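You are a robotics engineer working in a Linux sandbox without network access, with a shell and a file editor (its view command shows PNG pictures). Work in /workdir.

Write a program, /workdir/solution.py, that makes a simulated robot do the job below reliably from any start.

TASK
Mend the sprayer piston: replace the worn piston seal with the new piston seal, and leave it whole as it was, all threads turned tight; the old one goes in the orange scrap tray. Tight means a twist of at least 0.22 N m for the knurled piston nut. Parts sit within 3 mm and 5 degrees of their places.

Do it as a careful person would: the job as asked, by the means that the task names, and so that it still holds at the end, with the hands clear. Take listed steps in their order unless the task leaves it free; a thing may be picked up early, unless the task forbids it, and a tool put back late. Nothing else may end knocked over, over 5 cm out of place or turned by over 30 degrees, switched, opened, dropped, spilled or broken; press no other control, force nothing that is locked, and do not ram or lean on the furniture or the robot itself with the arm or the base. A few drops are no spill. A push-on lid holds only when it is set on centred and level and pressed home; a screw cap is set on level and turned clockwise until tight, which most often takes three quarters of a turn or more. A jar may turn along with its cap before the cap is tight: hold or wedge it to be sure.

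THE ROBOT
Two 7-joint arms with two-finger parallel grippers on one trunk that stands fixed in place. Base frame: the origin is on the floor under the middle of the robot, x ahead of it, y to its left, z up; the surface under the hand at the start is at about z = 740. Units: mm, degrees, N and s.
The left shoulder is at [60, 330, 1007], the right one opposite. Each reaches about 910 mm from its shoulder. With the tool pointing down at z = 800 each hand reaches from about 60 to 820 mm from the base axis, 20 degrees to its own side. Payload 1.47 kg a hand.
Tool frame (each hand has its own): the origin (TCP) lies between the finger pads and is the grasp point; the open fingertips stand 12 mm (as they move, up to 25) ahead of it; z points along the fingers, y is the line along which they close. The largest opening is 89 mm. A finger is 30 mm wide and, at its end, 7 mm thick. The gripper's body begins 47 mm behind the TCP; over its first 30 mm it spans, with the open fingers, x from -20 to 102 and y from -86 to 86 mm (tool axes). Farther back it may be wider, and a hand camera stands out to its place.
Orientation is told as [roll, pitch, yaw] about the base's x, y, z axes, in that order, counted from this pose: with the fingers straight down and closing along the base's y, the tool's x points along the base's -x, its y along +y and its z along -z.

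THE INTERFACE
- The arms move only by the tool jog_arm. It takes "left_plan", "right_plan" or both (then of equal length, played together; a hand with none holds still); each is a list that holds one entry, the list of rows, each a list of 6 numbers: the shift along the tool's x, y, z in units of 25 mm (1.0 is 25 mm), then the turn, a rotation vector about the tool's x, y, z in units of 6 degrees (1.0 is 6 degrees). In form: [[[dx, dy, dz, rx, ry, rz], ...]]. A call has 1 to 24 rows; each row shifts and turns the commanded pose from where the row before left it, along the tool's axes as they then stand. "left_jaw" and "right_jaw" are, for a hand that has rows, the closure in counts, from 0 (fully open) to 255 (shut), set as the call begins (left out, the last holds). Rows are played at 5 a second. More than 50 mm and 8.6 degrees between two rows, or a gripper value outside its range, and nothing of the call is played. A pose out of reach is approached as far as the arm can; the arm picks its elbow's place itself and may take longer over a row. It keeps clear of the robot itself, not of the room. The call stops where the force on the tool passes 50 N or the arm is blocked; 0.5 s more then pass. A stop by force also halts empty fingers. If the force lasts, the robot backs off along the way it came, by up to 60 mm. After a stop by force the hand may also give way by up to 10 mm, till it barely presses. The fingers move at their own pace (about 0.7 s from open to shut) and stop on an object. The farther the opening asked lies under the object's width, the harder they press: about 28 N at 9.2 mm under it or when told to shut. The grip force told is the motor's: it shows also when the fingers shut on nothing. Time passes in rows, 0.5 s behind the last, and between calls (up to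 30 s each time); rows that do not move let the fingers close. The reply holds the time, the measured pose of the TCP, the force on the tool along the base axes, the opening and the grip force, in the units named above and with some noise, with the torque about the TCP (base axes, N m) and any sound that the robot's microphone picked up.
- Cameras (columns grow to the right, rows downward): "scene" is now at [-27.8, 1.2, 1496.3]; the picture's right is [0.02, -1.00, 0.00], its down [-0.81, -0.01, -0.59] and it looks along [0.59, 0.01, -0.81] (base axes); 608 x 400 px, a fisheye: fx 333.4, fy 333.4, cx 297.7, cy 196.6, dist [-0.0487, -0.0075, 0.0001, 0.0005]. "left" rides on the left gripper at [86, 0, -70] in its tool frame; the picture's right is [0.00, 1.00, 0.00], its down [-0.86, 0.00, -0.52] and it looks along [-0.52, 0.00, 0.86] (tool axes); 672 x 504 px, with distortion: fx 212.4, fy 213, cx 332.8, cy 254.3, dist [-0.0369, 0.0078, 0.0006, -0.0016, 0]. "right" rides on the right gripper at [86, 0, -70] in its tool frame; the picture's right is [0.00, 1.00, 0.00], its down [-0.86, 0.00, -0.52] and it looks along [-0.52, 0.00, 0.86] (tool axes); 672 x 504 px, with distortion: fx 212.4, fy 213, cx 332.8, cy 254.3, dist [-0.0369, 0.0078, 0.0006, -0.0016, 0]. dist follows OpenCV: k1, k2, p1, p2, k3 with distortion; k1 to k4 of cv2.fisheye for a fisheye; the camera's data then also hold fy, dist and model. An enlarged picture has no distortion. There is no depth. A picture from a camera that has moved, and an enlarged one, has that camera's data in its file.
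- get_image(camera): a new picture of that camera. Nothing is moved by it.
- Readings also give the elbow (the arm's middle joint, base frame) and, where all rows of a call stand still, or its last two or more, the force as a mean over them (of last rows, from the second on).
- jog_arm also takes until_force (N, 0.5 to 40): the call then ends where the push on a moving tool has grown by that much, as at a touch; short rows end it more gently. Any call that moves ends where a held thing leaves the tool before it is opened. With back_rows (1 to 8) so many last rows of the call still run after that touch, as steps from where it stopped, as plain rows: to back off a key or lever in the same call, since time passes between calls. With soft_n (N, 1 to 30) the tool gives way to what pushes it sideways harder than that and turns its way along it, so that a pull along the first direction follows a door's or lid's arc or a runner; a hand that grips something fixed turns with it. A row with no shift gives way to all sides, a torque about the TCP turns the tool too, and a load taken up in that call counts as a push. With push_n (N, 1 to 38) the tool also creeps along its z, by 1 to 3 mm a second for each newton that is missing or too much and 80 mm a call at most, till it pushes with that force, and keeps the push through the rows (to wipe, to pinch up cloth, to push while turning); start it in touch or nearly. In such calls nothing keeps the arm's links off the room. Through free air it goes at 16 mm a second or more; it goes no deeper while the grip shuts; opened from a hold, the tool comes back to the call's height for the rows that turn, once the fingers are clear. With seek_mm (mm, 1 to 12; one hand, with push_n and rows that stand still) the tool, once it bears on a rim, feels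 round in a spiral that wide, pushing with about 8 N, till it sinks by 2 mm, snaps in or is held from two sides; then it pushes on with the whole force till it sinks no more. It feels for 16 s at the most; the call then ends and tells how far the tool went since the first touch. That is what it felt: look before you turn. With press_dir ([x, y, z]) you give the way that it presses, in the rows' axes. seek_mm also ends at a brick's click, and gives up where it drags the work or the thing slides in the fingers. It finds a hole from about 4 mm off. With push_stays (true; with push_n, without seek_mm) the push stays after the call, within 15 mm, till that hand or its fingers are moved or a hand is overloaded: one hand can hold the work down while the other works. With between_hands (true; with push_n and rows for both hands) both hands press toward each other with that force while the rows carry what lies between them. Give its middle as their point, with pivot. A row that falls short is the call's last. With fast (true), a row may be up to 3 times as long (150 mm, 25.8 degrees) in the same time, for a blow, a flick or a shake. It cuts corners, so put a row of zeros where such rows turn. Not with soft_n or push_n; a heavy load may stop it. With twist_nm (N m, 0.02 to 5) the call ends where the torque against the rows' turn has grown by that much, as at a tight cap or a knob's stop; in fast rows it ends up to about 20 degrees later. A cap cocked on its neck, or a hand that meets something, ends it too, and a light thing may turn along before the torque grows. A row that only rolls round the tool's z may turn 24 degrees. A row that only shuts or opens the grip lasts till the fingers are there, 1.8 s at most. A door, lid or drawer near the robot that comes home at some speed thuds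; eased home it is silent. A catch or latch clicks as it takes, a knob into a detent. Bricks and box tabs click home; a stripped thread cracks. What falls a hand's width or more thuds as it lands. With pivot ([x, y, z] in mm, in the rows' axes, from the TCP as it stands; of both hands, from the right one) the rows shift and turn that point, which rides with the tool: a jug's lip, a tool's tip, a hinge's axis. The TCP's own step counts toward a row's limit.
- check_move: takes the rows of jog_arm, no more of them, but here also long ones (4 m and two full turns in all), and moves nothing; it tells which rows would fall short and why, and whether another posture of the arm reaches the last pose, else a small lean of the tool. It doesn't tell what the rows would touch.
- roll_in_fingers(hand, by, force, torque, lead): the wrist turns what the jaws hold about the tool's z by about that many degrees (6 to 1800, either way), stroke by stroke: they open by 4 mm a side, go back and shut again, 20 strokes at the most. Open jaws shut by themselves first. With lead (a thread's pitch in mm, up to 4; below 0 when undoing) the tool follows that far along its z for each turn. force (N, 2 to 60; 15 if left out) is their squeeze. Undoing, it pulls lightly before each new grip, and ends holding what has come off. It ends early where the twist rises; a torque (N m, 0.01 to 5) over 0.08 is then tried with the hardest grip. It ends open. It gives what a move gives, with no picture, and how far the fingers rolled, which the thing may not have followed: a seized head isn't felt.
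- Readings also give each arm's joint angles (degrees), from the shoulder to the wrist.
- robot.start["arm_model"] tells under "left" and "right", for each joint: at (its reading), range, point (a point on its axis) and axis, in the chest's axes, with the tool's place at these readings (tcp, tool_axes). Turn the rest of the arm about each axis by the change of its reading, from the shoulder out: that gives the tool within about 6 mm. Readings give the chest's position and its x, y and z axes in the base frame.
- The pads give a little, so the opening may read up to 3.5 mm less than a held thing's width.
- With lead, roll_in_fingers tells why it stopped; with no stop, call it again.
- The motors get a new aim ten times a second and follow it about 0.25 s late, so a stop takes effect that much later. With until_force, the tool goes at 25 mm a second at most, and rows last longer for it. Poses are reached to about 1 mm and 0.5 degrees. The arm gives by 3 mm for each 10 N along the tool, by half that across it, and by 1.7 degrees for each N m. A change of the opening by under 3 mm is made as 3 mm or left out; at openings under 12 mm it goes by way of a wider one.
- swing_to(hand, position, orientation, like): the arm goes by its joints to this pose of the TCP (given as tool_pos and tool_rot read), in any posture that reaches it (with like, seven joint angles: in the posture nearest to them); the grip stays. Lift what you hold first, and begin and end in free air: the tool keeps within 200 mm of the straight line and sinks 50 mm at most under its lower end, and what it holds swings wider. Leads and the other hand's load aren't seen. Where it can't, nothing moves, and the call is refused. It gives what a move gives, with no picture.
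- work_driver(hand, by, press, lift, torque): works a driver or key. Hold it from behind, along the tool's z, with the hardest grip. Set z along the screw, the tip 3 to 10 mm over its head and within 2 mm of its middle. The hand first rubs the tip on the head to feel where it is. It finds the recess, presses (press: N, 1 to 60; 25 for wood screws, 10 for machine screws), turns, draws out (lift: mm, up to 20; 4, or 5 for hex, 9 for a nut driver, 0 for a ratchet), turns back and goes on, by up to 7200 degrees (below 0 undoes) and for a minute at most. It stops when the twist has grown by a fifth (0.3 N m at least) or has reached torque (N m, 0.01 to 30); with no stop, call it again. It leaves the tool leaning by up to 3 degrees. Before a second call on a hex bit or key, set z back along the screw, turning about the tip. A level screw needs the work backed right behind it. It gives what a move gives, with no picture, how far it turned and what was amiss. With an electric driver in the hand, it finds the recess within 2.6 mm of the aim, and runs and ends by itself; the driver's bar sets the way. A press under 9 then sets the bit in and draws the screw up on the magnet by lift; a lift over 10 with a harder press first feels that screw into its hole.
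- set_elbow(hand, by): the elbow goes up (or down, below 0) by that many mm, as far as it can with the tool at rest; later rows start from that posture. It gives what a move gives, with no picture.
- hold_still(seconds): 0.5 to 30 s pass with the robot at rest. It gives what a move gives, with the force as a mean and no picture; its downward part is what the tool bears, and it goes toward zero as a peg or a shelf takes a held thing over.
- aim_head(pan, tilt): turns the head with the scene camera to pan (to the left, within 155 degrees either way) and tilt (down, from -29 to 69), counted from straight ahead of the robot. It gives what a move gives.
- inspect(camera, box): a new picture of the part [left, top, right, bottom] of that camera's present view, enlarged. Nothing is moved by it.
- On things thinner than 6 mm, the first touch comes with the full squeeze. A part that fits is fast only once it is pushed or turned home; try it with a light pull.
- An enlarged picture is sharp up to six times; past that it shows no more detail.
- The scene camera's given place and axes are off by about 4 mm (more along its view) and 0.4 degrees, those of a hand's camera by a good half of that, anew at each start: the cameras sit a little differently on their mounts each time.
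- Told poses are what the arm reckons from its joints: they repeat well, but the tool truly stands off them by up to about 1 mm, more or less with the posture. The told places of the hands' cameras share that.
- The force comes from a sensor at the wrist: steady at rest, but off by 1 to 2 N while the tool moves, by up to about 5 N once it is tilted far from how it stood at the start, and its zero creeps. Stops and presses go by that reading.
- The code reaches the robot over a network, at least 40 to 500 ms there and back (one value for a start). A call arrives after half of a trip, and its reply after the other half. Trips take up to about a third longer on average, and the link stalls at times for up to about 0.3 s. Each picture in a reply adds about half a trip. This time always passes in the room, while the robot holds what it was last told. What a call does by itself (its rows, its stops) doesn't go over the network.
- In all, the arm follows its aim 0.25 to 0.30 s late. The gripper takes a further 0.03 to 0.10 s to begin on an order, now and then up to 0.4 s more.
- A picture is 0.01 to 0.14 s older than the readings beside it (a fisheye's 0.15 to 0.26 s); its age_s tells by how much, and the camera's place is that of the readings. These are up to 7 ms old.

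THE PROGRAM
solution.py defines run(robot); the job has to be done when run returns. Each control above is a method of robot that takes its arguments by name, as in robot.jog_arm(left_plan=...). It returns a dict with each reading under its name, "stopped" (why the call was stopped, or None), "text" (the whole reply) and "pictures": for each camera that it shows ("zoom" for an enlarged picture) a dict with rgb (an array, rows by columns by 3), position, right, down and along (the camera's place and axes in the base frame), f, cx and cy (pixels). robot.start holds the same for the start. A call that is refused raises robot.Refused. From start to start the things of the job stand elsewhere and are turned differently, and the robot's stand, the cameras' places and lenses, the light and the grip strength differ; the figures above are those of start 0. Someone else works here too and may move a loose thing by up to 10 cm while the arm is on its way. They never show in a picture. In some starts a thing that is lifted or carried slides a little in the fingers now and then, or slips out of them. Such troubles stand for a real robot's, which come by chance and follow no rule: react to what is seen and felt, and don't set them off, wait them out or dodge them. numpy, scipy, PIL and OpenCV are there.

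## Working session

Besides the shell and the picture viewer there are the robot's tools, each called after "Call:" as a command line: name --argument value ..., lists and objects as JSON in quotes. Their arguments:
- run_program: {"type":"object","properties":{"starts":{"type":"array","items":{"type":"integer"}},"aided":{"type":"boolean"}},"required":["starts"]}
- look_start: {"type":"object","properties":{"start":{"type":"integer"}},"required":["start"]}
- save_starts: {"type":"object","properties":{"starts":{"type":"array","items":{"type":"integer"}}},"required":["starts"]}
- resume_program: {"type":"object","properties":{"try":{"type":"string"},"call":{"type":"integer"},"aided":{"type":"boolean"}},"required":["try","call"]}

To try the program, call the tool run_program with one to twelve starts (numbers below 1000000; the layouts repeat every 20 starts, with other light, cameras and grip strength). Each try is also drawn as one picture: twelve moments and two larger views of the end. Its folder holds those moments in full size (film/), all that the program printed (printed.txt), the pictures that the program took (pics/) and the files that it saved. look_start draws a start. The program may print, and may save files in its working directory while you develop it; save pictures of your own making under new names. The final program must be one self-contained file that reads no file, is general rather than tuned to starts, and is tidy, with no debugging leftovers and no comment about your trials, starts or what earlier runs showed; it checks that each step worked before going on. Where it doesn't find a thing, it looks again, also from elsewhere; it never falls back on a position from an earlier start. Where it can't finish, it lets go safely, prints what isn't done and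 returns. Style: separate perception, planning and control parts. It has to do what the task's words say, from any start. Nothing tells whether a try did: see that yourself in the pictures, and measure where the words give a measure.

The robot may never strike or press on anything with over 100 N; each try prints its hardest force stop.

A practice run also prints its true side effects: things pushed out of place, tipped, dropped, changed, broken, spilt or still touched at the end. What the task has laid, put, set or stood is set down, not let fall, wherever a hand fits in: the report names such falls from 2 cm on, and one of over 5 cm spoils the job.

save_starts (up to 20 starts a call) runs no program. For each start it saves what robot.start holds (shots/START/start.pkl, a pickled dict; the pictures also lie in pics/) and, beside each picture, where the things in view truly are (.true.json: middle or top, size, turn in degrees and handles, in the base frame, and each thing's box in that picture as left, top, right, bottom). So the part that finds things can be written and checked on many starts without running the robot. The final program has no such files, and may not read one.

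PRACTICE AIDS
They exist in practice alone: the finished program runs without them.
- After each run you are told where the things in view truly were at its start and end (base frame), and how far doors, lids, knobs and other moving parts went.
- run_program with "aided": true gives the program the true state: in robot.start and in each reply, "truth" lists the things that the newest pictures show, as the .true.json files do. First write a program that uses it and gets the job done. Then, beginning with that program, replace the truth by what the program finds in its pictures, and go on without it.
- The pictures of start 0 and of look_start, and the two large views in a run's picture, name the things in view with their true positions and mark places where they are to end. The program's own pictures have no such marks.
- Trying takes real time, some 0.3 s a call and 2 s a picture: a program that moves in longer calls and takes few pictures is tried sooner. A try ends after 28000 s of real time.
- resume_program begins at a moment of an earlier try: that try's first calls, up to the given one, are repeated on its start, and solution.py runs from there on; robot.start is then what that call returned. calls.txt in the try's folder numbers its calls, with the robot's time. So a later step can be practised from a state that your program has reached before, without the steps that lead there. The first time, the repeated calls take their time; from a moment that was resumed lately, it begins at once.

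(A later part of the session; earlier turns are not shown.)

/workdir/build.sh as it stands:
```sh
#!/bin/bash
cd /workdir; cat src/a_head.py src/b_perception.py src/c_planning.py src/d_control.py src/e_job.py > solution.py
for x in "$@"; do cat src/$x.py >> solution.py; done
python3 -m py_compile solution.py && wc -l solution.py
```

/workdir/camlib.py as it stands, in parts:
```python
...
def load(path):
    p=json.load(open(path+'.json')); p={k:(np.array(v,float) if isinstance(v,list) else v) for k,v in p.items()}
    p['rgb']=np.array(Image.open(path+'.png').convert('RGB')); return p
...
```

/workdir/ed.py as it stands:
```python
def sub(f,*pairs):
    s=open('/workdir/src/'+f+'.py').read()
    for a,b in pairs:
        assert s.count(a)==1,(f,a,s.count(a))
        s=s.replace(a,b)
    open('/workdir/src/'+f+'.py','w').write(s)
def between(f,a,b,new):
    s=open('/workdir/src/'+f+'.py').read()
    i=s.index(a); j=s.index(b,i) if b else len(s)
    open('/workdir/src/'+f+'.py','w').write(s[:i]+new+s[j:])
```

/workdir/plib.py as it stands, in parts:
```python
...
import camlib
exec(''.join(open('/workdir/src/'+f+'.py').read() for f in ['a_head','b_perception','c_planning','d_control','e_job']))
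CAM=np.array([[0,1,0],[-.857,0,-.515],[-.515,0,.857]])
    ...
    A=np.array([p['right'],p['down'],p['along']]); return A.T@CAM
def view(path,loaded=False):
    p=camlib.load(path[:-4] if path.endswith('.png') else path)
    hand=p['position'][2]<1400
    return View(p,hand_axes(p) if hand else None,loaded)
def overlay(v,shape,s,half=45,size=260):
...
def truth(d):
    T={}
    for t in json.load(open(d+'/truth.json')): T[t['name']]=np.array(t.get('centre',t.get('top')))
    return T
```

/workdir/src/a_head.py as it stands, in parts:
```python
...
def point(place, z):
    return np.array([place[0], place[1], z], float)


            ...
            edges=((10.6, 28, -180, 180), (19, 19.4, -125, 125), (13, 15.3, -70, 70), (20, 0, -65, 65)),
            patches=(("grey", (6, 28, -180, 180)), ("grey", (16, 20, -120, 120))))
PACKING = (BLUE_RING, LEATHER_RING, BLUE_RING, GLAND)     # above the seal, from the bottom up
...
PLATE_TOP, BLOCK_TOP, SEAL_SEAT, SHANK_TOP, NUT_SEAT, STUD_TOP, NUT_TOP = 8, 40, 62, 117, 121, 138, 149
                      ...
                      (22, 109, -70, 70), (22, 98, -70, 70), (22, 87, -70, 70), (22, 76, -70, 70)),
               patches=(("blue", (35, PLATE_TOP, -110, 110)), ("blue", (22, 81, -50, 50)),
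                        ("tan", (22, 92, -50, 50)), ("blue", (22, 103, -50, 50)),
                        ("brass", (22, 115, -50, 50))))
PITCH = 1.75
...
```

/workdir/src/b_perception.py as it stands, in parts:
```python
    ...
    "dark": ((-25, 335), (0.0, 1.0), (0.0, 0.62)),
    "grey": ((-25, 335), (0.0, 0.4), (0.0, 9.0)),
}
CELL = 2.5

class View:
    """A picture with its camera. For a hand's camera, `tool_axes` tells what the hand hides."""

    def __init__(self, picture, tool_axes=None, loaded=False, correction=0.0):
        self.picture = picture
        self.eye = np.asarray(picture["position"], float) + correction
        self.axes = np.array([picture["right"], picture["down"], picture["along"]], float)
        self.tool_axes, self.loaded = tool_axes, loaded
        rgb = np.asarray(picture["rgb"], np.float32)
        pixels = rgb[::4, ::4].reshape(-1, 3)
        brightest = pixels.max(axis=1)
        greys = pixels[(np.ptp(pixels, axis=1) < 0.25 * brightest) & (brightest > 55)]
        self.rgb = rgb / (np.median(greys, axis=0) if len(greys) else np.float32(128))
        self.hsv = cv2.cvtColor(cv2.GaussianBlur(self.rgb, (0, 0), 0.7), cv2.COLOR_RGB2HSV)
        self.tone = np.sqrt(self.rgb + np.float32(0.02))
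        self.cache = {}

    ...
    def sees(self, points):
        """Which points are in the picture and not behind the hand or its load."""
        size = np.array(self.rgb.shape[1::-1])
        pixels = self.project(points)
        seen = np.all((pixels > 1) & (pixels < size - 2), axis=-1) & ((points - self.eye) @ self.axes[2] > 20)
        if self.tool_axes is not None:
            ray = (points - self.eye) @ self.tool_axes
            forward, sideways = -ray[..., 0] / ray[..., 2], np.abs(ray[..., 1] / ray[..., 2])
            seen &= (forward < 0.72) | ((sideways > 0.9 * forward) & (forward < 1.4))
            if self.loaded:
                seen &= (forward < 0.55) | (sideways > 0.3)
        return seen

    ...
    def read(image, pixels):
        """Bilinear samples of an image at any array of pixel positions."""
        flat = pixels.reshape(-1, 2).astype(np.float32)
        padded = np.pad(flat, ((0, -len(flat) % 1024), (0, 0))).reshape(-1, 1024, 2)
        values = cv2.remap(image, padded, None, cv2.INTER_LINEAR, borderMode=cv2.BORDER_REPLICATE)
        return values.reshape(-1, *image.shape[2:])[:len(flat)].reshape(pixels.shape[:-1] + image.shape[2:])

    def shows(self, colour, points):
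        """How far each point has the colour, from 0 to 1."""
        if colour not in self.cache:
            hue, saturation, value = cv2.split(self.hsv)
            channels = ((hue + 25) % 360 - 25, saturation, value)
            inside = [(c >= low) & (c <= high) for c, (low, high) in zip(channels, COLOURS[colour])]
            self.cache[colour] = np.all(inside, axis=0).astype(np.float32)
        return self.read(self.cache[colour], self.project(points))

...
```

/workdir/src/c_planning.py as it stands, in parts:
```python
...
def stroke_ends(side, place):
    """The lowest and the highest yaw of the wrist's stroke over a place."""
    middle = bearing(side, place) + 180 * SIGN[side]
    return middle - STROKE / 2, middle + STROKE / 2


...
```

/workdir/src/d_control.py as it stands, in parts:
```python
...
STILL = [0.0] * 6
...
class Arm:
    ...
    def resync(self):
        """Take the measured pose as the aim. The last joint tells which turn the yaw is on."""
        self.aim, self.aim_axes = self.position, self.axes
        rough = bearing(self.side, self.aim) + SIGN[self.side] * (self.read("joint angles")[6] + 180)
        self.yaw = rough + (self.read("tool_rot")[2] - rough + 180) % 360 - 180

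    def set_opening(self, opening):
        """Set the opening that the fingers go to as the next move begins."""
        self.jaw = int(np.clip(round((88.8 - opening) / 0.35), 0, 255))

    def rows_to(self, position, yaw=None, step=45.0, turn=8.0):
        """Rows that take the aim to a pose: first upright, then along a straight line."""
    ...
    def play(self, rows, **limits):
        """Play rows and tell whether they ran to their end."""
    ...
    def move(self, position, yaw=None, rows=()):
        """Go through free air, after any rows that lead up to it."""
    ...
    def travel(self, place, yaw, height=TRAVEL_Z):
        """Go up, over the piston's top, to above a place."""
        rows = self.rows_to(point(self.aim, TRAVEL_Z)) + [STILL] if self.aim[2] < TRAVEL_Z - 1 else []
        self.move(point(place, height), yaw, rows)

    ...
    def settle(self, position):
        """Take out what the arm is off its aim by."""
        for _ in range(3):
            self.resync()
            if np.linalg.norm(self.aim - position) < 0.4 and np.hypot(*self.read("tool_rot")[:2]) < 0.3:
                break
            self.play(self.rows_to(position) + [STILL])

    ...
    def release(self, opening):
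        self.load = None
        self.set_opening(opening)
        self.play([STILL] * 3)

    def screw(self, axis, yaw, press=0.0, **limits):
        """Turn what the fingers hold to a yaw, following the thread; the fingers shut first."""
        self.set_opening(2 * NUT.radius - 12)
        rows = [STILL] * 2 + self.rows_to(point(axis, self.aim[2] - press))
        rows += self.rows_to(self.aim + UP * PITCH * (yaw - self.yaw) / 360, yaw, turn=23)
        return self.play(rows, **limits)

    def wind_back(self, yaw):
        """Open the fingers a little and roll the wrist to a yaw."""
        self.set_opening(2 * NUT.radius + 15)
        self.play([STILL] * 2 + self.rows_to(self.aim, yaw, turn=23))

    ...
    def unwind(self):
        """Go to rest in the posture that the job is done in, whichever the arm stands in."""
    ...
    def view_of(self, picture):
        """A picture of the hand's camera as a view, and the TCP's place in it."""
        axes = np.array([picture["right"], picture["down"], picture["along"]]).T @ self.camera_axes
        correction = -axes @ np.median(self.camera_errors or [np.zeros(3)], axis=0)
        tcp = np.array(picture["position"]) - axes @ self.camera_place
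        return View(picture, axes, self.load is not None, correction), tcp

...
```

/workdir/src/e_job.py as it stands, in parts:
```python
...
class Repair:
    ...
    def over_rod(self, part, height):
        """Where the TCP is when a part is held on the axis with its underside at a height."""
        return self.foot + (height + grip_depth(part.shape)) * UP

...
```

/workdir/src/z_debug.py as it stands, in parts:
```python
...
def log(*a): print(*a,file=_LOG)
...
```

```bash
cd /workdir && grep -v TRUE runs/011_start52/log.txt | cut -c1-190 | awk '/knurled.*e0.65/{f=1} f'; grep -h "measure_piston (" runs/011_*/log.txt; grep -h look_at_load runs/011_start47/log.txt runs/011_start52/log.txt | grep '>>' | cut -c1-150
```

```text
   >> find ['knurled', '[502.3  54.7 739.5] e0.65 c0.72 tilt0.0']
220 488.2 take/pick/move l [502.2, 54.2, 854.5] [0.1, 0.1, 37.9] F [0.7, -0.5, -0.2] Tz -0.02 w 55.3 0.0 j 38 -112 
221 492.7 take/pick/feel l [501.6, 53.9, 765.5] [0.1, 0.1, 37.9] F [1.2, -0.3, 0.0] Tz -0.01 w 55.3 0.0 j 38 -114 until=5.0 
222 494.7 take/pick/grip l [501.6, 53.6, 765.6] [-0.3, 0.3, 37.9] F [1.2, -0.1, 0.2] Tz -0.02 w 35.5 28.3 j 38 -114 
223 497.4 travel/move l [639.6, 19.6, 929.1] [0.0, 0.4, 41.9] F [0.6, -0.2, -2.1] Tz -0.02 w 35.5 28.2 j 33 -113 
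224 None inspect left fit/look_at_load
   >> look_at_load ('knurled', [-2.43, 0.03, 26.32], '[641.2  21.4 903.2] e0.69 c0.00 tilt0.8', [[-3.7, -0.4, 3.3]])
225 501.9 fit/start_nut l [639.9, 19.9, 929.6] [-0.1, 0.0, -73.4] F [0.7, -0.5, -1.8] Tz -0.02 w 35.5 28.0 j 55 118 
226 502.9 start_nut/move l [639.1, 21.4, 907.9] [0.0, -0.1, -73.4] F [0.7, -0.6, -1.9] Tz -0.02 w 35.5 27.6 j 56 117 
227 504.3 start_nut/settle l [639.4, 22.6, 906.9] [0.0, -0.1, -73.4] F [0.6, -0.5, -1.7] Tz -0.02 w 35.5 28.1 j 56 117 
228 505.8 start_nut/settle l [639.4, 22.7, 908.5] [0.0, -0.1, -73.4] F [0.5, -0.4, -1.9] Tz -0.02 w 35.5 27.8 j 56 117 
229 507.2 start_nut/settle l [639.6, 22.6, 907.1] [-0.1, -0.1, -73.4] F [0.4, -0.4, -1.9] Tz -0.02 w 35.5 28.5 j 56 117 
230 509.9 start_nut/feel l [639.8, 22.3, 897.6] [0.0, -0.1, -73.4] F [1.6, -0.7, -2.1] Tz -0.02 w 35.5 27.7 j 56 117 until=4 stopped in row 9 (left hand): the force on the tool changed by as
231 511.5 start_nut/release l [638.9, 23.1, 897.8] [0.0, -0.1, -73.4] F [1.0, -0.4, 0.1] Tz -0.03 w 52.4 0.0 j 56 117 
232 513.0 start_nut/settle l [640.2, 19.3, 899.3] [0.0, -0.1, -73.4] F [1.0, -0.5, -0.3] Tz -0.03 w 52.4 0.0 j 56 117 
233 514.4 start_nut/settle l [640.3, 20.6, 899.2] [0.1, 0.4, -73.4] F [0.9, -0.1, -0.2] Tz -0.03 w 52.4 0.1 j 56 118 
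234 515.9 start_nut/settle l [640.3, 20.6, 899.4] [0.0, -0.1, -73.4] F [1.1, -0.3, -0.4] Tz -0.03 w 52.4 0.0 j 56 117 
235 519.9 start_nut/screw l [640.1, 20.5, 897.6] [0.1, 0.0, 16.7] F [-0.2, 1.9, -0.2] Tz 0.01 w 35.5 27.8 j 30 -136 
236 523.8 start_nut/wind_back l [639.5, 18.8, 898.4] [-0.1, -0.3, -72.8] F [0.5, -1.0, -0.4] Tz -0.02 w 51.1 0.1 j 56 118 
237 528.1 start_nut/screw l [640.5, 20.7, 896.0] [0.1, 0.0, 16.7] F [0.0, 3.1, -0.1] Tz 0.01 w 35.5 28.2 j 31 -137 
238 529.8 start_nut/comes_along l [640.6, 20.7, 896.0] [0.1, 0.0, 16.6] F [2.0, 2.1, -2.8] Tz 0.01 w 35.5 28.1 j 31 -137 
239 530.9 start_nut/comes_along l [640.5, 20.7, 896.0] [0.0, 0.0, 16.6] F [0.2, 3.0, -0.2] Tz -0.01 w 35.5 27.7 j 30 -137 
   >> comes_along False
240 534.7 tighten/wind_back l [639.8, 20.5, 896.3] [-0.1, -0.3, -72.9] F [0.3, -0.1, -0.2] Tz -0.02 w 51.1 0.2 j 56 117 
241 539.0 tighten/screw l [640.7, 20.9, 894.6] [0.1, 0.3, 16.9] F [0.7, 2.9, 0.2] Tz 0.02 w 35.5 28.1 j 29 -136 twist=0.15 
242 543.0 tighten/wind_back l [640.5, 19.9, 895.1] [-0.1, 0.0, -72.9] F [1.0, -0.6, 0.0] Tz -0.02 w 51.1 0.0 j 56 118 
243 547.2 tighten/screw l [640.7, 20.8, 893.0] [0.1, 0.0, 16.9] F [0.2, 2.0, -0.4] Tz -0.04 w 35.5 27.5 j 30 -136 twist=0.15 
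244 551.2 tighten/wind_back l [639.9, 20.0, 893.8] [-0.2, -0.2, -72.6] F [1.2, -0.2, 0.3] Tz -0.02 w 51.1 0.0 j 56 118 
245 555.5 tighten/screw l [640.6, 20.6, 892.2] [0.1, -0.1, 17.0] F [3.4, 1.3, -0.2] Tz 0.0 w 35.5 28.2 j 29 -136 twist=0.15 
246 559.3 tighten/wind_back l [639.8, 20.2, 891.8] [-0.2, -0.1, -72.6] F [1.1, -0.5, -0.5] Tz -0.03 w 51.1 0.0 j 56 118 
247 563.4 tighten/screw l [640.5, 20.8, 891.1] [0.0, 0.3, 16.9] F [0.2, 2.9, 0.0] Tz 0.01 w 35.5 28.1 j 31 -137 twist=0.15 
248 567.4 tighten/wind_back l [640.1, 19.7, 891.3] [-0.1, 0.0, -72.9] F [1.1, -0.5, 0.1] Tz -0.02 w 51.1 0.1 j 56 118 
249 571.7 tighten/screw l [640.2, 20.7, 889.7] [0.1, 0.1, 16.8] F [0.9, 1.9, -0.1] Tz -0.06 w 35.5 27.9 j 30 -136 twist=0.15 
250 575.5 tighten/wind_back l [639.8, 20.0, 890.3] [-0.1, -0.3, -72.8] F [0.7, -0.4, 0.1] Tz -0.03 w 51.1 0.0 j 57 117 
251 580.0 tighten/screw l [640.7, 20.9, 888.5] [0.1, 0.3, 16.7] F [1.8, 1.8, 0.0] Tz 0.01 w 35.5 28.2 j 30 -137 twist=0.15 
252 584.2 tighten/wind_back l [640.3, 21.0, 889.0] [-0.2, 0.0, -72.8] F [1.1, -0.4, -0.3] Tz -0.02 w 51.1 0.0 j 57 117 
253 585.2 tighten l [639.9, 20.3, 889.1] [-0.2, -0.1, -72.9] F [0.9, -0.8, -0.3] Tz -0.03 w 51.1 0.1 j 57 117 
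254 587.8 tighten/screw l [639.7, 20.1, 888.8] [-0.2, -0.1, -125.4] F [-0.5, -1.1, 1.2] Tz -0.06 w 36.5 27.5 j 52 68 twist=0.15 stopped in row 7 (left hand): the torque grew by the amount as
255 589.7 tighten l [639.9, 20.7, 888.7] [0.2, 0.0, -127.0] F [-1.2, -2.8, 0.2] Tz 0.35 w 36.5 27.5 j 52 66 
256 591.0 tighten/steady_twist l [640.0, 20.7, 888.7] [0.2, 0.1, -127.3] F [-2.4, -2.6, 0.8] Tz 0.27 w 36.5 28.7 j 52 66 seconds=0.5 
257 592.3 tighten/steady_twist l [640.0, 20.7, 888.7] [0.2, 0.1, -127.3] F [-2.4, -2.7, 0.7] Tz 0.24 w 36.5 27.4 j 52 66 seconds=0.5 
258 593.6 tighten/steady_twist l [640.0, 20.7, 888.7] [0.2, 0.1, -127.4] F [-1.0, -2.8, 0.1] Tz 0.08 w 36.5 28.0 j 52 66 seconds=0.5 
259 594.9 tighten/steady_twist l [640.0, 20.8, 888.6] [0.2, 0.1, -127.4] F [-1.0, -2.3, -0.1] Tz 0.06 w 36.5 27.8 j 52 66 seconds=0.5 
   >> steady_twist 0.24
260 596.5 tighten l [640.6, 21.1, 888.7] [0.0, -0.1, -129.6] F [-2.4, -1.8, 0.0] Tz 0.27 w 36.9 27.9 j 52 64 
261 598.2 tighten l [641.1, 21.7, 888.8] [0.0, 0.1, -132.3] F [3.3, -1.0, -0.3] Tz 0.18 w 36.9 27.6 j 51 61 
262 599.8 tighten l [640.5, 21.2, 888.8] [-0.1, 0.1, -134.8] F [-0.4, 1.2, 0.3] Tz 0.24 w 36.9 27.9 j 51 59 
263 601.5 tighten l [640.4, 21.1, 888.7] [-0.1, 0.1, -137.3] F [0.7, 0.1, -0.1] Tz 0.12 w 36.9 28.4 j 51 57 
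264 603.1 tighten l [640.6, 21.2, 888.7] [-0.1, 0.2, -140.0] F [0.8, 0.1, 0.4] Tz 0.18 w 36.9 27.3 j 51 54 
265 604.8 tighten l [640.5, 21.1, 888.7] [-0.1, 0.1, -142.6] F [-0.3, -0.6, 0.6] Tz 0.06 w 36.9 27.8 j 50 52 
266 606.4 tighten l [640.8, 21.3, 888.6] [-0.1, 0.2, -145.1] F [3.2, -0.2, -0.1] Tz -0.06 w 36.5 28.0 j 50 50 
267 608.0 tighten l [640.5, 21.1, 888.6] [-0.1, 0.2, -147.9] F [0.0, -0.2, -0.2] Tz -0.09 w 35.9 27.3 j 50 47 
268 609.7 tighten l [640.9, 21.3, 888.6] [-0.1, 0.2, -150.4] F [1.0, -0.7, 1.0] Tz 0.03 w 35.5 28.1 j 50 45 
269 611.3 tighten l [641.0, 21.3, 888.5] [0.0, 0.2, -152.2] F [0.2, 0.0, 0.0] Tz 0.48 w 35.9 28.1 j 50 43 
270 612.6 tighten/steady_twist l [641.0, 21.3, 888.5] [0.0, 0.2, -152.4] F [1.9, -0.5, -0.2] Tz 0.05 w 35.9 28.0 j 50 43 seconds=0.5 
271 614.0 tighten/steady_twist l [641.0, 21.3, 888.5] [0.0, 0.2, -152.5] F [-0.2, -1.4, 0.6] Tz 0.4 w 35.9 28.2 j 50 43 seconds=0.5 
272 615.3 tighten/steady_twist l [641.0, 21.3, 888.4] [0.0, 0.2, -152.5] F [1.6, -0.1, -0.2] Tz 0.03 w 35.9 28.0 j 50 43 seconds=0.5 
273 616.6 tighten/steady_twist l [641.0, 21.3, 888.4] [0.0, 0.2, -152.6] F [-0.4, -1.1, 0.5] Tz 0.46 w 35.9 27.2 j 50 43 seconds=0.5 
   >> steady_twist 0.4
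274 618.2 tighten/release l [640.9, 21.2, 888.4] [0.0, 0.2, -152.8] F [0.8, -0.6, -0.2] Tz -0.03 w 60.4 0.1 j 50 42 
275 623.7 check_piston/travel/move l [640.5, 21.1, 944.5] [-0.1, -0.1, 41.9] F [0.7, -0.5, -0.8] Tz -0.03 w 60.4 0.2 j 33 -112 
276 None get_image left check_piston/look
   >> find ['piston', '[639.6  18.6 739.5] e0.77 c0.92 tilt0.0']
277 625.5 check_piston/feel_nut_top/move l [640.6, 20.6, 929.8] [-0.2, -0.2, 42.1] F [0.5, -0.4, 0.1] Tz -0.03 w 0.0 22.2 j 33 -112 
278 628.6 check_piston/feel_nut_top/feel l [640.8, 20.8, 912.6] [-0.1, -0.1, 42.1] F [0.6, -0.2, 0.2] Tz -0.02 w 0.0 22.3 j 33 -112 until=3 stopped in row 11 (left hand): the force on the to
279 629.8 check_piston/feel_nut_top/move l [639.4, 19.9, 928.9] [-0.1, -0.1, 42.1] F [0.8, -0.5, -0.7] Tz -0.02 w 0.0 22.8 j 33 -112 
   >> feel_nut_top 888.6
280 631.7 clear_away/release l [639.5, 19.8, 929.8] [-0.1, -0.2, 42.1] F [0.8, -0.6, -0.2] Tz -0.03 w 56.0 0.2 j 33 -112 
281 635.5 rest/travel/move l [310.9, 329.6, 1101.5] [-0.1, -0.3, 69.7] F [0.9, -0.5, 0.2] Tz -0.02 w 56.0 0.1 j 24 -97 
END real 2329.242518186569
   >> measure_piston (False, None)
   >> measure_piston (False, None)
   >> measure_piston (False, None)
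   >> measure_piston (False, None)
   >> measure_piston (True, array([539.32343381, 118.8684336 , 739.1       ]))
   >> measure_piston (False, None)
   >> measure_piston (False, None)
   >> measure_piston (False, None)
   >> measure_piston (False, None)
   >> measure_piston (True, array([539.85782015, -30.23311864, 740.1       ]))
   >> measure_piston (True, array([640.20016438,  69.8643921 , 741.4       ]))
   >> measure_piston (True, array([640.08533275,  20.15868106, 739.5       ]))
   >> measure_piston (True, array([590.40532913, 118.99858136, 739.8       ]))
   >> measure_piston (True, array([689.86417413,  69.6859185 , 740.4       ]))
   >> look_at_load ('brass g', [-4.42, -1.23, 30.91], '[544.1 -29.6 899.5] e0.93 c0.00 tilt0.0', [])
   >> look_at_load ('blue pa', [0.54, 0.02, 27.49], '[538.9 -30.4 902.5] e0.86 c0.00 tilt0.6', [[-4.3, -1.3, 3.9]])
   >> look_at_load ('leather', [0.94, -0.13, 26.2], '[539.9 -30.6 903.8] e0.84 c0.00 tilt0.6', [[-3.8, -1.0, 3.7]])
   >> look_at_load ('blue pa', [0.63, 0.05, 26.86], '[539.3 -30.1 903.6] e0.86 c0.00 tilt0.6', [[-3.2, -1.4, 3.3]])
   >> look_at_load ('worn pi', [0.7, -0.03, 31.14], '[538.6 -30.5 898.8] e0.73 c0.00 tilt1.1', [[-3.6, -0.7, 3.6]])
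   >> look_at_load ('new pis', [-2.97, 0.03, 31.84], '[541.4 -28.  897.5] e0.88 c0.00 tilt0.0', [[-2.4, -1.4, 2.5]])
   >> look_at_load ('blue pa', [-4.83, -0.03, 27.32], '[543.9 -29.  901.8] e0.85 c0.00 tilt0.0', [[-2.4, -1.4, 2.5]])
   >> look_at_load ('leather', [-0.7, 0.05, 25.53], '[539.2 -29.9 903.9] e0.85 c0.00 tilt0.9', [[-2.4, -1.4, 2.5]])
   >> look_at_load ('blue pa', [-2.71, -0.01, 27.44], '[542.  -28.  901.5] e0.87 c0.00 tilt0.4', [[-2.4, -1.4, 2.5]])
   >> look_at_load ('brass g', [-4.19, -0.0, 28.28], '[544.1 -27.5 900.8] e0.91 c0.00 tilt0.0', [[-2.4, -1.4, 2.5]])
   >> look_at_load ('brass g', [-3.21, -0.47, 30.26], '[642.7  22.  899.3] e0.85 c0.00 tilt0.3', [])
   >> look_at_load ('blue pa', [0.34, -0.2, 26.91], '[640.8  19.9 903.2] e0.84 c0.00 tilt0.5', [[-3.2, -0.4, 3.1]])
   >> look_at_load ('leather', [0.64, -0.11, 26.74], '[639.9  19.3 902.6] e0.83 c0.00 tilt0.7', [[-3.4, -0.6, 3.2]])
   >> look_at_load ('blue pa', [-0.2, 0.0, 27.19], '[640.   20.6 903.5] e0.83 c0.00 tilt0.9', [[-3.1, -0.5, 2.9]])
   >> look_at_load ('worn pi', [1.29, 0.05, 30.96], '[638.7  19.3 897.6] e0.68 c0.00 tilt2.1', [[-3.7, -0.4, 3.3]])
   >> look_at_load ('new pis', [-3.93, -0.09, 32.07], '[640.7  22.1 898.6] e0.86 c0.00 tilt0.8', [[-3.7, -0.4, 3.3]])
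   >> look_at_load ('blue pa', [-3.02, -0.01, 26.34], '[642.3  22.3 903.4] e0.90 c0.00 tilt0.1', [[-3.7, -0.4, 3.3]])
   >> look_at_load ('leather', [-1.57, -0.07, 27.26], '[641.5  21.3 903.2] e0.82 c0.00 tilt0.6', [[-3.7, -0.4, 3.3]])
   >> look_at_load ('blue pa', [-2.4, -0.05, 27.72], '[642.1  21.8 904.1] e0.87 c0.00 tilt0.0', [[-3.7, -0.4, 3.3]])
   >> look_at_load ('brass g', [-2.79, 0.02, 26.08], '[642.4  21.2 903.6] e0.88 c0.00 tilt0.0', [[-3.7, -0.4, 3.3]])
   >> look_at_load ('knurled', [-2.43, 0.03, 26.32], '[641.2  21.4 903.2] e0.69 c0.00 tilt0.8', [[-3.7, -0.4, 3.3]])
```

```bash
cd /workdir && python3 - <<'E'
from ed import *
# --- perception fixes
sub('b_perception',
('''"grey": ((-25, 335), (0.0, 0.4), (0.0, 9.0)),
''','''"grey": ((-25, 335), (0.0, 0.4), (0.0, 9.0)),
    "brown": ((-25, 40), (0.0, 1.0), (0.0, 0.8)),
'''),
('''    """A picture with its camera. For a hand's camera, `tool_axes` tells what the hand hides."""

    def __init__(self, picture, tool_axes=None, loaded=False, correction=0.0):''',
'''    """A picture with its camera. For a hand's camera, `tool_axes` and `gap` tell what the hand hides."""

    def __init__(self, picture, tool_axes=None, gap=0.0, correction=0.0):'''),
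('self.tool_axes, self.loaded = tool_axes, loaded','self.tool_axes, self.gap = tool_axes, gap'),
('''        """Which points are in the picture and not behind the hand or its load."""''',
'''        """Which points are in the picture and not behind the hand or, if it has no gap, its load."""'''),
('''            seen &= (forward < 0.72) | ((sideways > 0.9 * forward) & (forward < 1.4))
            if self.loaded:
''','''            past_fingers = (sideways > 0.9 * forward) | (sideways < self.gap / 200)
            seen &= (forward < 0.72) | (past_fingers & (forward < 1.2))
            if not self.gap:
'''),
('''        padded = np.pad(flat, ((0, -len(flat) % 1024), (0, 0))).reshape(-1, 1024, 2)''',
'''        padded = np.pad(flat, ((0, 1024 - len(flat) % 1024), (0, 0))).reshape(-1, 1024, 2)'''),
('''        """How far each point has the colour, from 0 to 1."""
''','''        """How far each point has the colour, from 0 to 1. Chrome mirrors whatever is around it."""
        if colour == "chrome":
            return np.maximum(self.shows("grey", points), self.shows("brown", points))
'''))
sub('a_head',('''patches=(("grey", (6, 28, -180, 180)), ("grey", (16, 20, -120, 120))))''','''patches=(("chrome", (6, 28, -180, 180)), ("chrome", (16, 20, -120, 120))))'''),
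('''patches=(("blue", (35, PLATE_TOP, -110, 110)), ("blue", (22, 81, -50, 50)),
                        ("tan", (22, 92, -50, 50)), ("blue", (22, 103, -50, 50)),
                        ("brass", (22, 115, -50, 50))))''','''patches=(("blue", (35, PLATE_TOP, -110, 110)), ("blue", (22, 81, -50, 50)),
                        ("blue", (22, 103, -50, 50)), ("brass", (22, 115, -50, 50))))'''))
sub('d_control',('View(picture, axes, self.load is not None, correction)','View(picture, axes, 0.0 if self.load else self.opening, correction)'))
E
sed -i 's/def view(path,loaded=False)/def view(path,gap=60)/; s/if hand else None,loaded)/if hand else None,gap)/' plib.py
cat > src/z_exp.py <<'E'

def _nut(robot):
    r=robot.inspect(camera='left',box=[300,240,340,280])
    for t in r.get('truth',[]):
        if 'knurled' in t['name']: return t
def _run(robot):
    rp=Repair(robot); arm=rp.fitter=rp.active=rp.arms['left']; arm.unwind()
    S=[t for t in robot.start['truth'] if 'knurled' in t['name']][0]; log(S)
    rp.foot=point(S['centre'],740); low,high=stroke_ends('left',rp.foot)
    P=open('exp.txt','w',buffering=1)
    def ang():
        t=_nut(robot); return t.get('turn') if t else None
    def step(d,n,tag):
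        for k in range(n):
            arm.play(arm.rows_to(arm.aim,arm.yaw+d)+[STILL]*3); T=[arm.twist]
            for _ in range(3): arm.reading=robot.hold_still(seconds=0.5); T.append(arm.twist)
            print(tag,'yaw',arm.read('tool_rot')[2],'w',arm.opening,'N',arm.read('finger_force'),'T',T,'mean %.2f'%np.mean(T),'nut',ang(),file=P)
    arm.set_opening(60); arm.travel(rp.foot,low+40); arm.move(rp.over_rod(rp.nut,NUT_SEAT)); arm.settle(rp.over_rod(rp.nut,NUT_SEAT))
    arm.screw(rp.foot,arm.yaw); print('start',ang(),file=P)
    step(2.5,6,'loosen')
    arm.screw(rp.foot,arm.yaw+100); print('loose',ang(),file=P)
    arm.screw(rp.foot,arm.yaw-95); print('back',ang(),file=P)
    step(-2.5,22,'tighten')
    arm.release(52); print('released',ang(),file=P)
    arm.screw(rp.foot,arm.yaw); print('regrip',ang(),file=P)
    step(2.5,8,'loosen')
    arm.screw(rp.foot,arm.yaw+150); print('loose',ang(),file=P)
    arm.wind_back(high-100)
    r=arm.reading=robot.roll_in_fingers(hand='left',by=400,force=30,lead=1.75,torque=0.4); print(r['text'],file=P); arm.resync()
    print('rolled',ang(),file=P)
    r=arm.reading=robot.roll_in_fingers(hand='left',by=100,force=60,lead=1.75,torque=0.6); print(r['text'],file=P); arm.resync()
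    print('rolled',ang(),file=P)
E
./build.sh z_debug z_exp; python3 -c "
import json;print([t for t in json.load(open('runs/009_start20/truth.json')) if 'knurl' in t['name']])"
```

```text
1204 solution.py
[{'name': 'knurled piston nut', 'centre': [490.0, 70.0, 875.0], 'size': [37.0, 37.0, 28.0], 'yaw': -90.0, 'tilt': 0, 'foot_top_z': [861.0, 889.0]}, {'name': 'knurled piston nut', 'centre': [490.0, 70.0, 875.0], 'size': [37.0, 37.0, 28.0], 'yaw': -90.0, 'tilt': 0, 'foot_top_z': [861.0, 889.0]}]
```

```bash
cd /workdir && sed -i "s/t.get('turn')/t.get('yaw')/" src/z_exp.py && ./build.sh z_debug z_exp
```

```text
1204 solution.py
```

Call:
run_program --starts '[49,52,47,55]' --aided true

```text
start 49: the program ran to its end; ended at 284 s after 204 calls; force stops 0; side effects: none; picture: runs/012_start49/film.png
truly, at the start (base frame, mm): new piston seal middle [491.0, -51.0, 747.0], turned 125.0 degrees; blue packing ring middle [640.0, 70.0, 821.0], turned -90.0 degrees; leather packing ring middle [640.0, 70.0, 832.0], turned -90.0 degrees; blue packing ring middle [640.0, 70.0, 843.0], turned -90.0 degrees; brass gland middle [640.0, 70.0, 855.0], turned -90.0 degrees; knurled piston nut middle [640.0, 70.0, 875.0], turned -90.0 degrees; worn piston seal middle [640.0, 70.0, 809.0], turned -90.0 degrees; scrap top [505.0, -188.0, 744.0], turned -6.0 degrees; green cupboard door middle [575.0, 770.0, 761.0], turned -90.0 degrees; hinge damper middle [527.0, 514.0, 762.0], turned -90.0 degrees; door buffer middle [480.0, 485.0, 752.0], turned -90.0 degrees; orange scrap tray middle [505.0, -188.0, 752.0], turned -6.0 degrees; flange cover middle [577.0, 485.0, 755.0], turned -90.0 degrees; arm cover middle [530.0, 456.0, 757.0], turned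 -90.0 degrees; fittings board middle [605.0, 485.0, 752.0], turned -90.0 degrees; yellow taped hinge middle [685.0, 485.0, 766.0], turned -90.0 degrees
truly, at the end (base frame, mm): new piston seal middle [491.0, -51.0, 747.0], turned 125.0 degrees; blue packing ring middle [640.0, 70.0, 821.0], turned -93.0 degrees; leather packing ring middle [640.0, 70.0, 832.0], turned -94.0 degrees; blue packing ring middle [640.0, 70.0, 843.0], turned -95.0 degrees; brass gland middle [640.0, 70.0, 855.0], turned -97.0 degrees; knurled piston nut middle [640.0, 70.0, 875.0], turned -99.0 degrees; worn piston seal middle [640.0, 70.0, 809.0], turned -91.0 degrees; scrap top [505.0, -188.0, 744.0], turned -6.0 degrees; leaflet middle [852.0, 97.0, 873.0], turned -75.0 degrees; orange scrap tray middle [505.0, -188.0, 752.0], turned -6.0 degrees; sprayer pump barrel middle [954.0, -207.0, 815.0], turned -60.0 degrees; arm cover middle [530.0, 456.0, 757.0], turned -90.0 degrees; white sample box right front ear middle [470.0, -491.0, 741.0], turned to -0.0 degrees (shut 90.0, open 0.0); yellow taped hinge middle [685.0, 485.0, 766.0], turned -90.0 degrees; white sample box inner wall middle [575.0, -439.0, 741.0], turned to 0.0 degrees (shut 90.0, open 0.0); flange cover middle [577.0, 485.0, 755.0], turned -90.0 degrees
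truly, parts that move: white sample box right front ear turns from 90 (shut) to 0 (open) degrees: -0 at the start, -0 to -0 on the way, -0 at the end; white sample box inner wall turns from 90 (shut) to 0 (open) degrees: 0 at the start, 0 to 0 on the way, 0 at the end; white sample box wall top turns from 90 (shut) to 0 (open) degrees: -0 at the start, -0 to -0 on the way, -0 at the end

start 52: the program ran to its end; ended at 280 s after 203 calls; force stops 0; side effects: none; picture: runs/012_start52/film.png
truly, at the start (base frame, mm): new piston seal middle [566.0, -19.0, 747.0], turned 73.0 degrees; blue packing ring middle [640.0, 20.0, 821.0], turned -90.0 degrees; leather packing ring middle [640.0, 20.0, 832.0], turned -90.0 degrees; blue packing ring middle [640.0, 20.0, 843.0], turned -90.0 degrees; brass gland middle [640.0, 20.0, 855.0], turned -90.0 degrees; knurled piston nut middle [640.0, 20.0, 875.0], turned -90.0 degrees; worn piston seal middle [640.0, 20.0, 809.0], turned -90.0 degrees; scrap top [636.0, -203.0, 744.0], turned -59.0 degrees; orange scrap tray middle [636.0, -203.0, 752.0], turned -59.0 degrees
truly, at the end (base frame, mm): new piston seal middle [566.0, -19.0, 747.0], turned 73.0 degrees; blue packing ring middle [640.0, 20.0, 821.0], turned -92.0 degrees; leather packing ring middle [640.0, 20.0, 832.0], turned -93.0 degrees; blue packing ring middle [640.0, 20.0, 843.0], turned -94.0 degrees; brass gland middle [640.0, 20.0, 855.0], turned -95.0 degrees; knurled piston nut middle [640.0, 20.0, 875.0], turned -99.0 degrees; worn piston seal middle [640.0, 20.0, 809.0], turned -91.0 degrees; scrap top [636.0, -203.0, 744.0], turned -59.0 degrees; leaflet middle [837.0, 122.0, 873.0], turned -83.0 degrees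; orange scrap tray middle [636.0, -203.0, 752.0], turned -59.0 degrees; sprayer pump barrel middle [954.0, -257.0, 815.0], turned -60.0 degrees; arm cover middle [530.0, 406.0, 757.0], turned -90.0 degrees; yellow taped hinge middle [685.0, 435.0, 766.0], turned -90.0 degrees; flange cover middle [577.0, 435.0, 755.0], turned -90.0 degrees; fittings board middle [605.0, 435.0, 752.0], turned -90.0 degrees

start 47: the program ran to its end; ended at 243 s after 203 calls; force stops 0; side effects: none; picture: runs/012_start47/film.png
truly, at the start (base frame, mm): new piston seal middle [412.0, 7.0, 747.0], turned -158.0 degrees; blue packing ring middle [540.0, -30.0, 821.0], turned -90.0 degrees; leather packing ring middle [540.0, -30.0, 832.0], turned -90.0 degrees; blue packing ring middle [540.0, -30.0, 843.0], turned -90.0 degrees; brass gland middle [540.0, -30.0, 855.0], turned -90.0 degrees; knurled piston nut middle [540.0, -30.0, 875.0], turned -90.0 degrees; worn piston seal middle [540.0, -30.0, 809.0], turned -90.0 degrees; scrap top [524.0, -185.0, 744.0], turned 24.0 degrees; orange scrap tray middle [524.0, -185.0, 752.0], turned 24.0 degrees; arm cover middle [430.0, 356.0, 757.0], turned -90.0 degrees
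truly, at the end (base frame, mm): new piston seal middle [412.0, 7.0, 747.0], turned -158.0 degrees; blue packing ring middle [540.0, -30.0, 821.0], turned -92.0 degrees; leather packing ring middle [540.0, -30.0, 832.0], turned -93.0 degrees; blue packing ring middle [540.0, -30.0, 843.0], turned -94.0 degrees; brass gland middle [540.0, -30.0, 855.0], turned -95.0 degrees; knurled piston nut middle [540.0, -30.0, 875.0], turned -96.0 degrees; worn piston seal middle [540.0, -30.0, 809.0], turned -91.0 degrees; scrap top [524.0, -185.0, 744.0], turned 24.0 degrees; orange scrap tray middle [524.0, -185.0, 752.0], turned 24.0 degrees; leaflet middle [796.0, 84.0, 873.0], turned -106.0 degrees; sprayer pump barrel middle [854.0, -307.0, 815.0], turned -60.0 degrees; arm cover middle [430.0, 356.0, 757.0], turned -90.0 degrees; yellow taped hinge middle [585.0, 385.0, 766.0], turned -90.0 degrees; flange cover middle [477.0, 385.0, 755.0], turned -90.0 degrees; fittings board middle [505.0, 385.0, 752.0], turned -90.0 degrees

start 55: the program ran to its end; ended at 220 s after 203 calls; force stops 0; side effects: none; picture: runs/012_start55/film.png
truly, at the start (base frame, mm): new piston seal middle [698.0, 107.0, 747.0], turned 6.0 degrees; blue packing ring middle [590.0, 120.0, 821.0], turned -90.0 degrees; leather packing ring middle [590.0, 120.0, 832.0], turned -90.0 degrees; blue packing ring middle [590.0, 120.0, 843.0], turned -90.0 degrees; brass gland middle [590.0, 120.0, 855.0], turned -90.0 degrees; knurled piston nut middle [590.0, 120.0, 875.0], turned -90.0 degrees; worn piston seal middle [590.0, 120.0, 809.0], turned -90.0 degrees; scrap top [543.0, -66.0, 744.0], turned -79.0 degrees; arm cover middle [480.0, 506.0, 757.0], turned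 -90.0 degrees; orange scrap tray middle [543.0, -66.0, 752.0], turned -79.0 degrees; door buffer middle [430.0, 535.0, 752.0], turned -90.0 degrees
truly, at the end (base frame, mm): new piston seal middle [698.0, 107.0, 747.0], turned 6.0 degrees; blue packing ring middle [590.0, 120.0, 821.0], turned -92.0 degrees; leather packing ring middle [590.0, 120.0, 832.0], turned -93.0 degrees; blue packing ring middle [590.0, 120.0, 843.0], turned -94.0 degrees; brass gland middle [590.0, 120.0, 855.0], turned -95.0 degrees; knurled piston nut middle [590.0, 120.0, 875.0], turned -99.0 degrees; worn piston seal middle [590.0, 120.0, 809.0], turned -91.0 degrees; scrap top [543.0, -66.0, 744.0], turned -79.0 degrees; orange scrap tray middle [543.0, -66.0, 752.0], turned -79.0 degrees; leaflet middle [876.0, 138.0, 873.0], turned -80.0 degrees; sprayer pump barrel middle [904.0, -157.0, 815.0], turned -60.0 degrees; arm cover middle [480.0, 506.0, 757.0], turned -90.0 degrees; yellow taped hinge middle [636.0, 535.0, 766.0], turned -90.0 degrees; flange cover middle [527.0, 535.0, 755.0], turned -90.0 degrees; fittings board middle [555.0, 535.0, 752.0], turned -90.0 degrees
```

```bash
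cd /workdir; for s in 49 47; do echo == $s; cut -c1-330 runs/012_start$s/exp.txt | grep -v -E '^(left_|right_|chest|head|time)' ; done
```

```text
== 49
start -90.0
loosen yaw 63.2 w 36.8 N 27.9 T [-0.09, -0.11, -0.04, -0.02] mean -0.07 nut -88.0
loosen yaw 65.7 w 36.8 N 28.0 T [-0.09, -0.04, -0.01, -0.01] mean -0.04 nut -85.0
loosen yaw 68.2 w 36.8 N 27.9 T [-0.02, 0.0, 0.01, 0.02] mean 0.00 nut -83.0
loosen yaw 70.7 w 36.8 N 28.1 T [-0.07, -0.06, 0.01, 0.0] mean -0.03 nut -81.0
loosen yaw 73.2 w 36.8 N 28.3 T [-0.01, -0.02, 0.0, 0.0] mean -0.01 nut -78.0
loosen yaw 75.8 w 36.8 N 27.8 T [-0.04, -0.01, -0.03, -0.01] mean -0.02 nut -76.0
loose 24.0
back -71.0
tighten yaw 78.4 w 36.8 N 27.5 T [0.04, 0.0, 0.02, 0.0] mean 0.01 nut -73.0
tighten yaw 75.7 w 36.8 N 27.4 T [0.07, 0.05, 0.04, 0.02] mean 0.04 nut -76.0
tighten yaw 73.4 w 36.8 N 28.4 T [0.06, 0.03, 0.03, 0.04] mean 0.04 nut -78.0
tighten yaw 70.7 w 36.8 N 27.3 T [0.07, 0.04, 0.04, 0.03] mean 0.05 nut -81.0
tighten yaw 68.2 w 36.8 N 28.0 T [0.08, 0.05, 0.03, 0.02] mean 0.04 nut -83.0
tighten yaw 65.9 w 36.8 N 27.7 T [0.11, 0.08, 0.06, 0.04] mean 0.07 nut -85.0
tighten yaw 63.4 w 36.8 N 27.5 T [0.11, 0.05, 0.06, 0.04] mean 0.07 nut -88.0
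tighten yaw 60.9 w 36.8 N 27.9 T [0.13, 0.06, 0.05, 0.04] mean 0.07 nut -89.0
tighten yaw 58.4 w 36.8 N 27.7 T [0.2, 0.11, 0.06, 0.06] mean 0.11 nut -90.0
tighten yaw 55.9 w 36.8 N 27.6 T [0.09, 0.03, 0.02, 0.01] mean 0.04 nut -90.0
tighten yaw 53.2 w 36.8 N 28.4 T [0.13, 0.11, -0.04, -0.03] mean 0.04 nut -90.0
tighten yaw 50.6 w 36.3 N 28.0 T [0.05, 0.03, -0.01, -0.04] mean 0.01 nut -90.0
tighten yaw 48.2 w 36.1 N 27.3 T [-0.01, -0.1, -0.1, -0.08] mean -0.07 nut -90.0
tighten yaw 45.7 w 35.6 N 27.9 T [0.06, -0.04, -0.07, -0.08] mean -0.03 nut -90.0
tighten yaw 43.3 w 35.6 N 27.8 T [0.22, 0.08, 0.06, 0.08] mean 0.11 nut -91.0
tighten yaw 41.0 w 36.1 N 28.2 T [0.25, 0.22, 0.16, 0.19] mean 0.21 nut -93.0
tighten yaw 38.6 w 36.1 N 28.1 T [0.51, 0.22, 0.18, 0.14] mean 0.26 nut -95.0
tighten yaw 36.1 w 36.1 N 27.4 T [0.34, 0.29, 0.1, 0.08] mean 0.20 nut -96.0
tighten yaw 33.8 w 36.3 N 27.9 T [0.39, 0.19, 0.3, 0.12] mean 0.25 nut -97.0
tighten yaw 31.1 w 36.3 N 27.8 T [0.43, 0.09, 0.15, 0.04] mean 0.18 nut -98.0
tighten yaw 28.5 w 36.8 N 28.0 T [0.37, 0.09, 0.19, 0.19] mean 0.21 nut -98.0
tighten yaw 26.1 w 36.8 N 27.9 T [0.34, 0.02, 0.18, 0.02] mean 0.14 nut -99.0
released -99.0
regrip -99.0
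loosen yaw 28.4 w 36.8 N 28.2 T [-0.15, 0.1, 0.16, 0.0] mean 0.03 nut -98.0
loosen yaw 31.2 w 36.3 N 27.9 T [-0.09, 0.03, 0.28, 0.23] mean 0.11 nut -98.0
loosen yaw 33.4 w 36.1 N 27.5 T [0.02, 0.05, 0.23, 0.28] mean 0.15 nut -98.0
loosen yaw 36.0 w 35.6 N 28.0 T [-0.02, 0.18, 0.06, 0.04] mean 0.07 nut -98.0
loosen yaw 38.0 w 35.6 N 28.3 T [-0.29, -0.12, -0.08, -0.09] mean -0.14 nut -98.0
loosen yaw 40.3 w 36.1 N 27.8 T [-0.3, -0.18, -0.1, -0.08] mean -0.16 nut -97.0
loosen yaw 43.0 w 36.1 N 27.9 T [-0.32, -0.19, -0.1, -0.15] mean -0.19 nut -95.0
loosen yaw 45.4 w 36.1 N 28.2 T [-0.19, -0.16, -0.14, -0.11] mean -0.15 nut -93.0
loose 58.0
fingers rolled: 237.0
strokes: 5
stopped: the twist at the wrist rose to the torque asked for
rolled -98.0
fingers rolled: 100.0
strokes: 2
rolled -99.0
== 47
start -90.0
loosen yaw 50.5 w 36.0 N 28.4 T [-0.1, -0.16, -0.12, -0.15] mean -0.13 nut -87.0
loosen yaw 53.0 w 36.0 N 27.9 T [-0.11, -0.11, -0.1, -0.05] mean -0.09 nut -84.0
loosen yaw 55.6 w 36.0 N 27.7 T [-0.06, -0.08, -0.09, -0.05] mean -0.07 nut -81.0
loosen yaw 58.3 w 36.0 N 27.9 T [-0.06, -0.08, -0.08, -0.09] mean -0.08 nut -78.0
loosen yaw 60.6 w 35.5 N 27.5 T [-0.06, -0.04, -0.04, -0.04] mean -0.05 nut -75.0
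loosen yaw 63.4 w 35.5 N 28.1 T [-0.05, -0.03, -0.04, -0.03] mean -0.04 nut -72.0
loose 28.0
back -67.0
tighten yaw 65.9 w 35.5 N 27.4 T [-0.03, 0.02, -0.03, 0.0] mean -0.01 nut -69.0
tighten yaw 63.6 w 35.5 N 27.8 T [0.05, 0.0, 0.03, -0.01] mean 0.02 nut -71.0
tighten yaw 60.8 w 35.5 N 28.7 T [0.02, 0.01, 0.01, 0.0] mean 0.01 nut -74.0
tighten yaw 58.5 w 35.5 N 27.6 T [0.04, 0.04, 0.01, 0.01] mean 0.02 nut -76.0
tighten yaw 56.0 w 35.5 N 27.7 T [0.05, 0.03, 0.04, 0.04] mean 0.04 nut -79.0
tighten yaw 53.3 w 35.5 N 27.7 T [0.05, 0.05, 0.04, 0.03] mean 0.04 nut -82.0
tighten yaw 50.9 w 35.5 N 27.9 T [0.06, 0.04, 0.06, 0.04] mean 0.05 nut -84.0
tighten yaw 48.7 w 35.5 N 27.4 T [0.05, 0.07, 0.06, 0.04] mean 0.06 nut -86.0
tighten yaw 46.0 w 35.5 N 27.5 T [0.29, 0.08, 0.09, 0.08] mean 0.13 nut -88.0
tighten yaw 43.5 w 35.5 N 28.1 T [0.17, 0.17, 0.05, 0.06] mean 0.11 nut -91.0
tighten yaw 41.2 w 35.5 N 27.8 T [0.23, 0.23, 0.06, 0.21] mean 0.18 nut -93.0
tighten yaw 38.6 w 36.0 N 28.1 T [0.34, 0.16, 0.27, 0.13] mean 0.23 nut -95.0
tighten yaw 36.4 w 36.0 N 28.3 T [0.29, 0.29, 0.23, 0.09] mean 0.22 nut -96.0
tighten yaw 33.6 w 36.5 N 27.5 T [0.31, 0.26, 0.17, 0.31] mean 0.26 nut -97.0
tighten yaw 31.1 w 36.5 N 28.2 T [0.2, 0.07, 0.05, 0.21] mean 0.13 nut -98.0
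tighten yaw 28.8 w 36.8 N 27.9 T [0.27, 0.29, 0.22, 0.05] mean 0.21 nut -98.0
tighten yaw 26.1 w 36.8 N 27.9 T [0.24, 0.16, 0.2, -0.02] mean 0.15 nut -99.0
tighten yaw 23.7 w 36.8 N 27.9 T [0.22, 0.07, 0.14, 0.09] mean 0.13 nut -99.0
tighten yaw 21.1 w 36.8 N 27.6 T [0.29, 0.12, 0.11, -0.06] mean 0.12 nut -99.0
tighten yaw 18.6 w 36.8 N 27.6 T [0.22, 0.01, 0.07, 0.06] mean 0.09 nut -99.0
tighten yaw 16.0 w 36.8 N 27.6 T [0.18, -0.07, 0.08, 0.01] mean 0.05 nut -99.0
tighten yaw 13.1 w 36.5 N 27.6 T [0.05, -0.12, -0.06, -0.08] mean -0.05 nut -99.0
released -99.0
regrip -99.0
loosen yaw 15.6 w 36.8 N 27.6 T [-0.34, -0.13, -0.15, -0.01] mean -0.16 nut -98.0
loosen yaw 18.1 w 36.8 N 27.6 T [-0.13, -0.19, 0.0, -0.07] mean -0.10 nut -98.0
loosen yaw 20.6 w 36.8 N 28.5 T [-0.14, -0.18, -0.1, -0.06] mean -0.12 nut -97.0
loosen yaw 23.4 w 36.8 N 27.9 T [-0.2, -0.01, -0.04, 0.1] mean -0.04 nut -97.0
loosen yaw 25.9 w 36.8 N 28.3 T [-0.14, -0.05, -0.01, 0.13] mean -0.02 nut -96.0
loosen yaw 28.4 w 36.8 N 28.0 T [-0.1, -0.04, 0.12, 0.0] mean -0.01 nut -96.0
loosen yaw 31.0 w 36.8 N 28.1 T [-0.11, -0.03, 0.14, 0.16] mean 0.04 nut -96.0
loosen yaw 33.5 w 36.5 N 27.4 T [-0.04, 0.03, 0.19, 0.14] mean 0.08 nut -96.0
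loose 48.0
fingers rolled: 147.0
strokes: 3
stopped: the twist at the wrist rose to the torque asked for
rolled -93.0
fingers rolled: 45.0
strokes: 2
stopped: the twist at the wrist rose to the torque asked for
rolled -96.0
```

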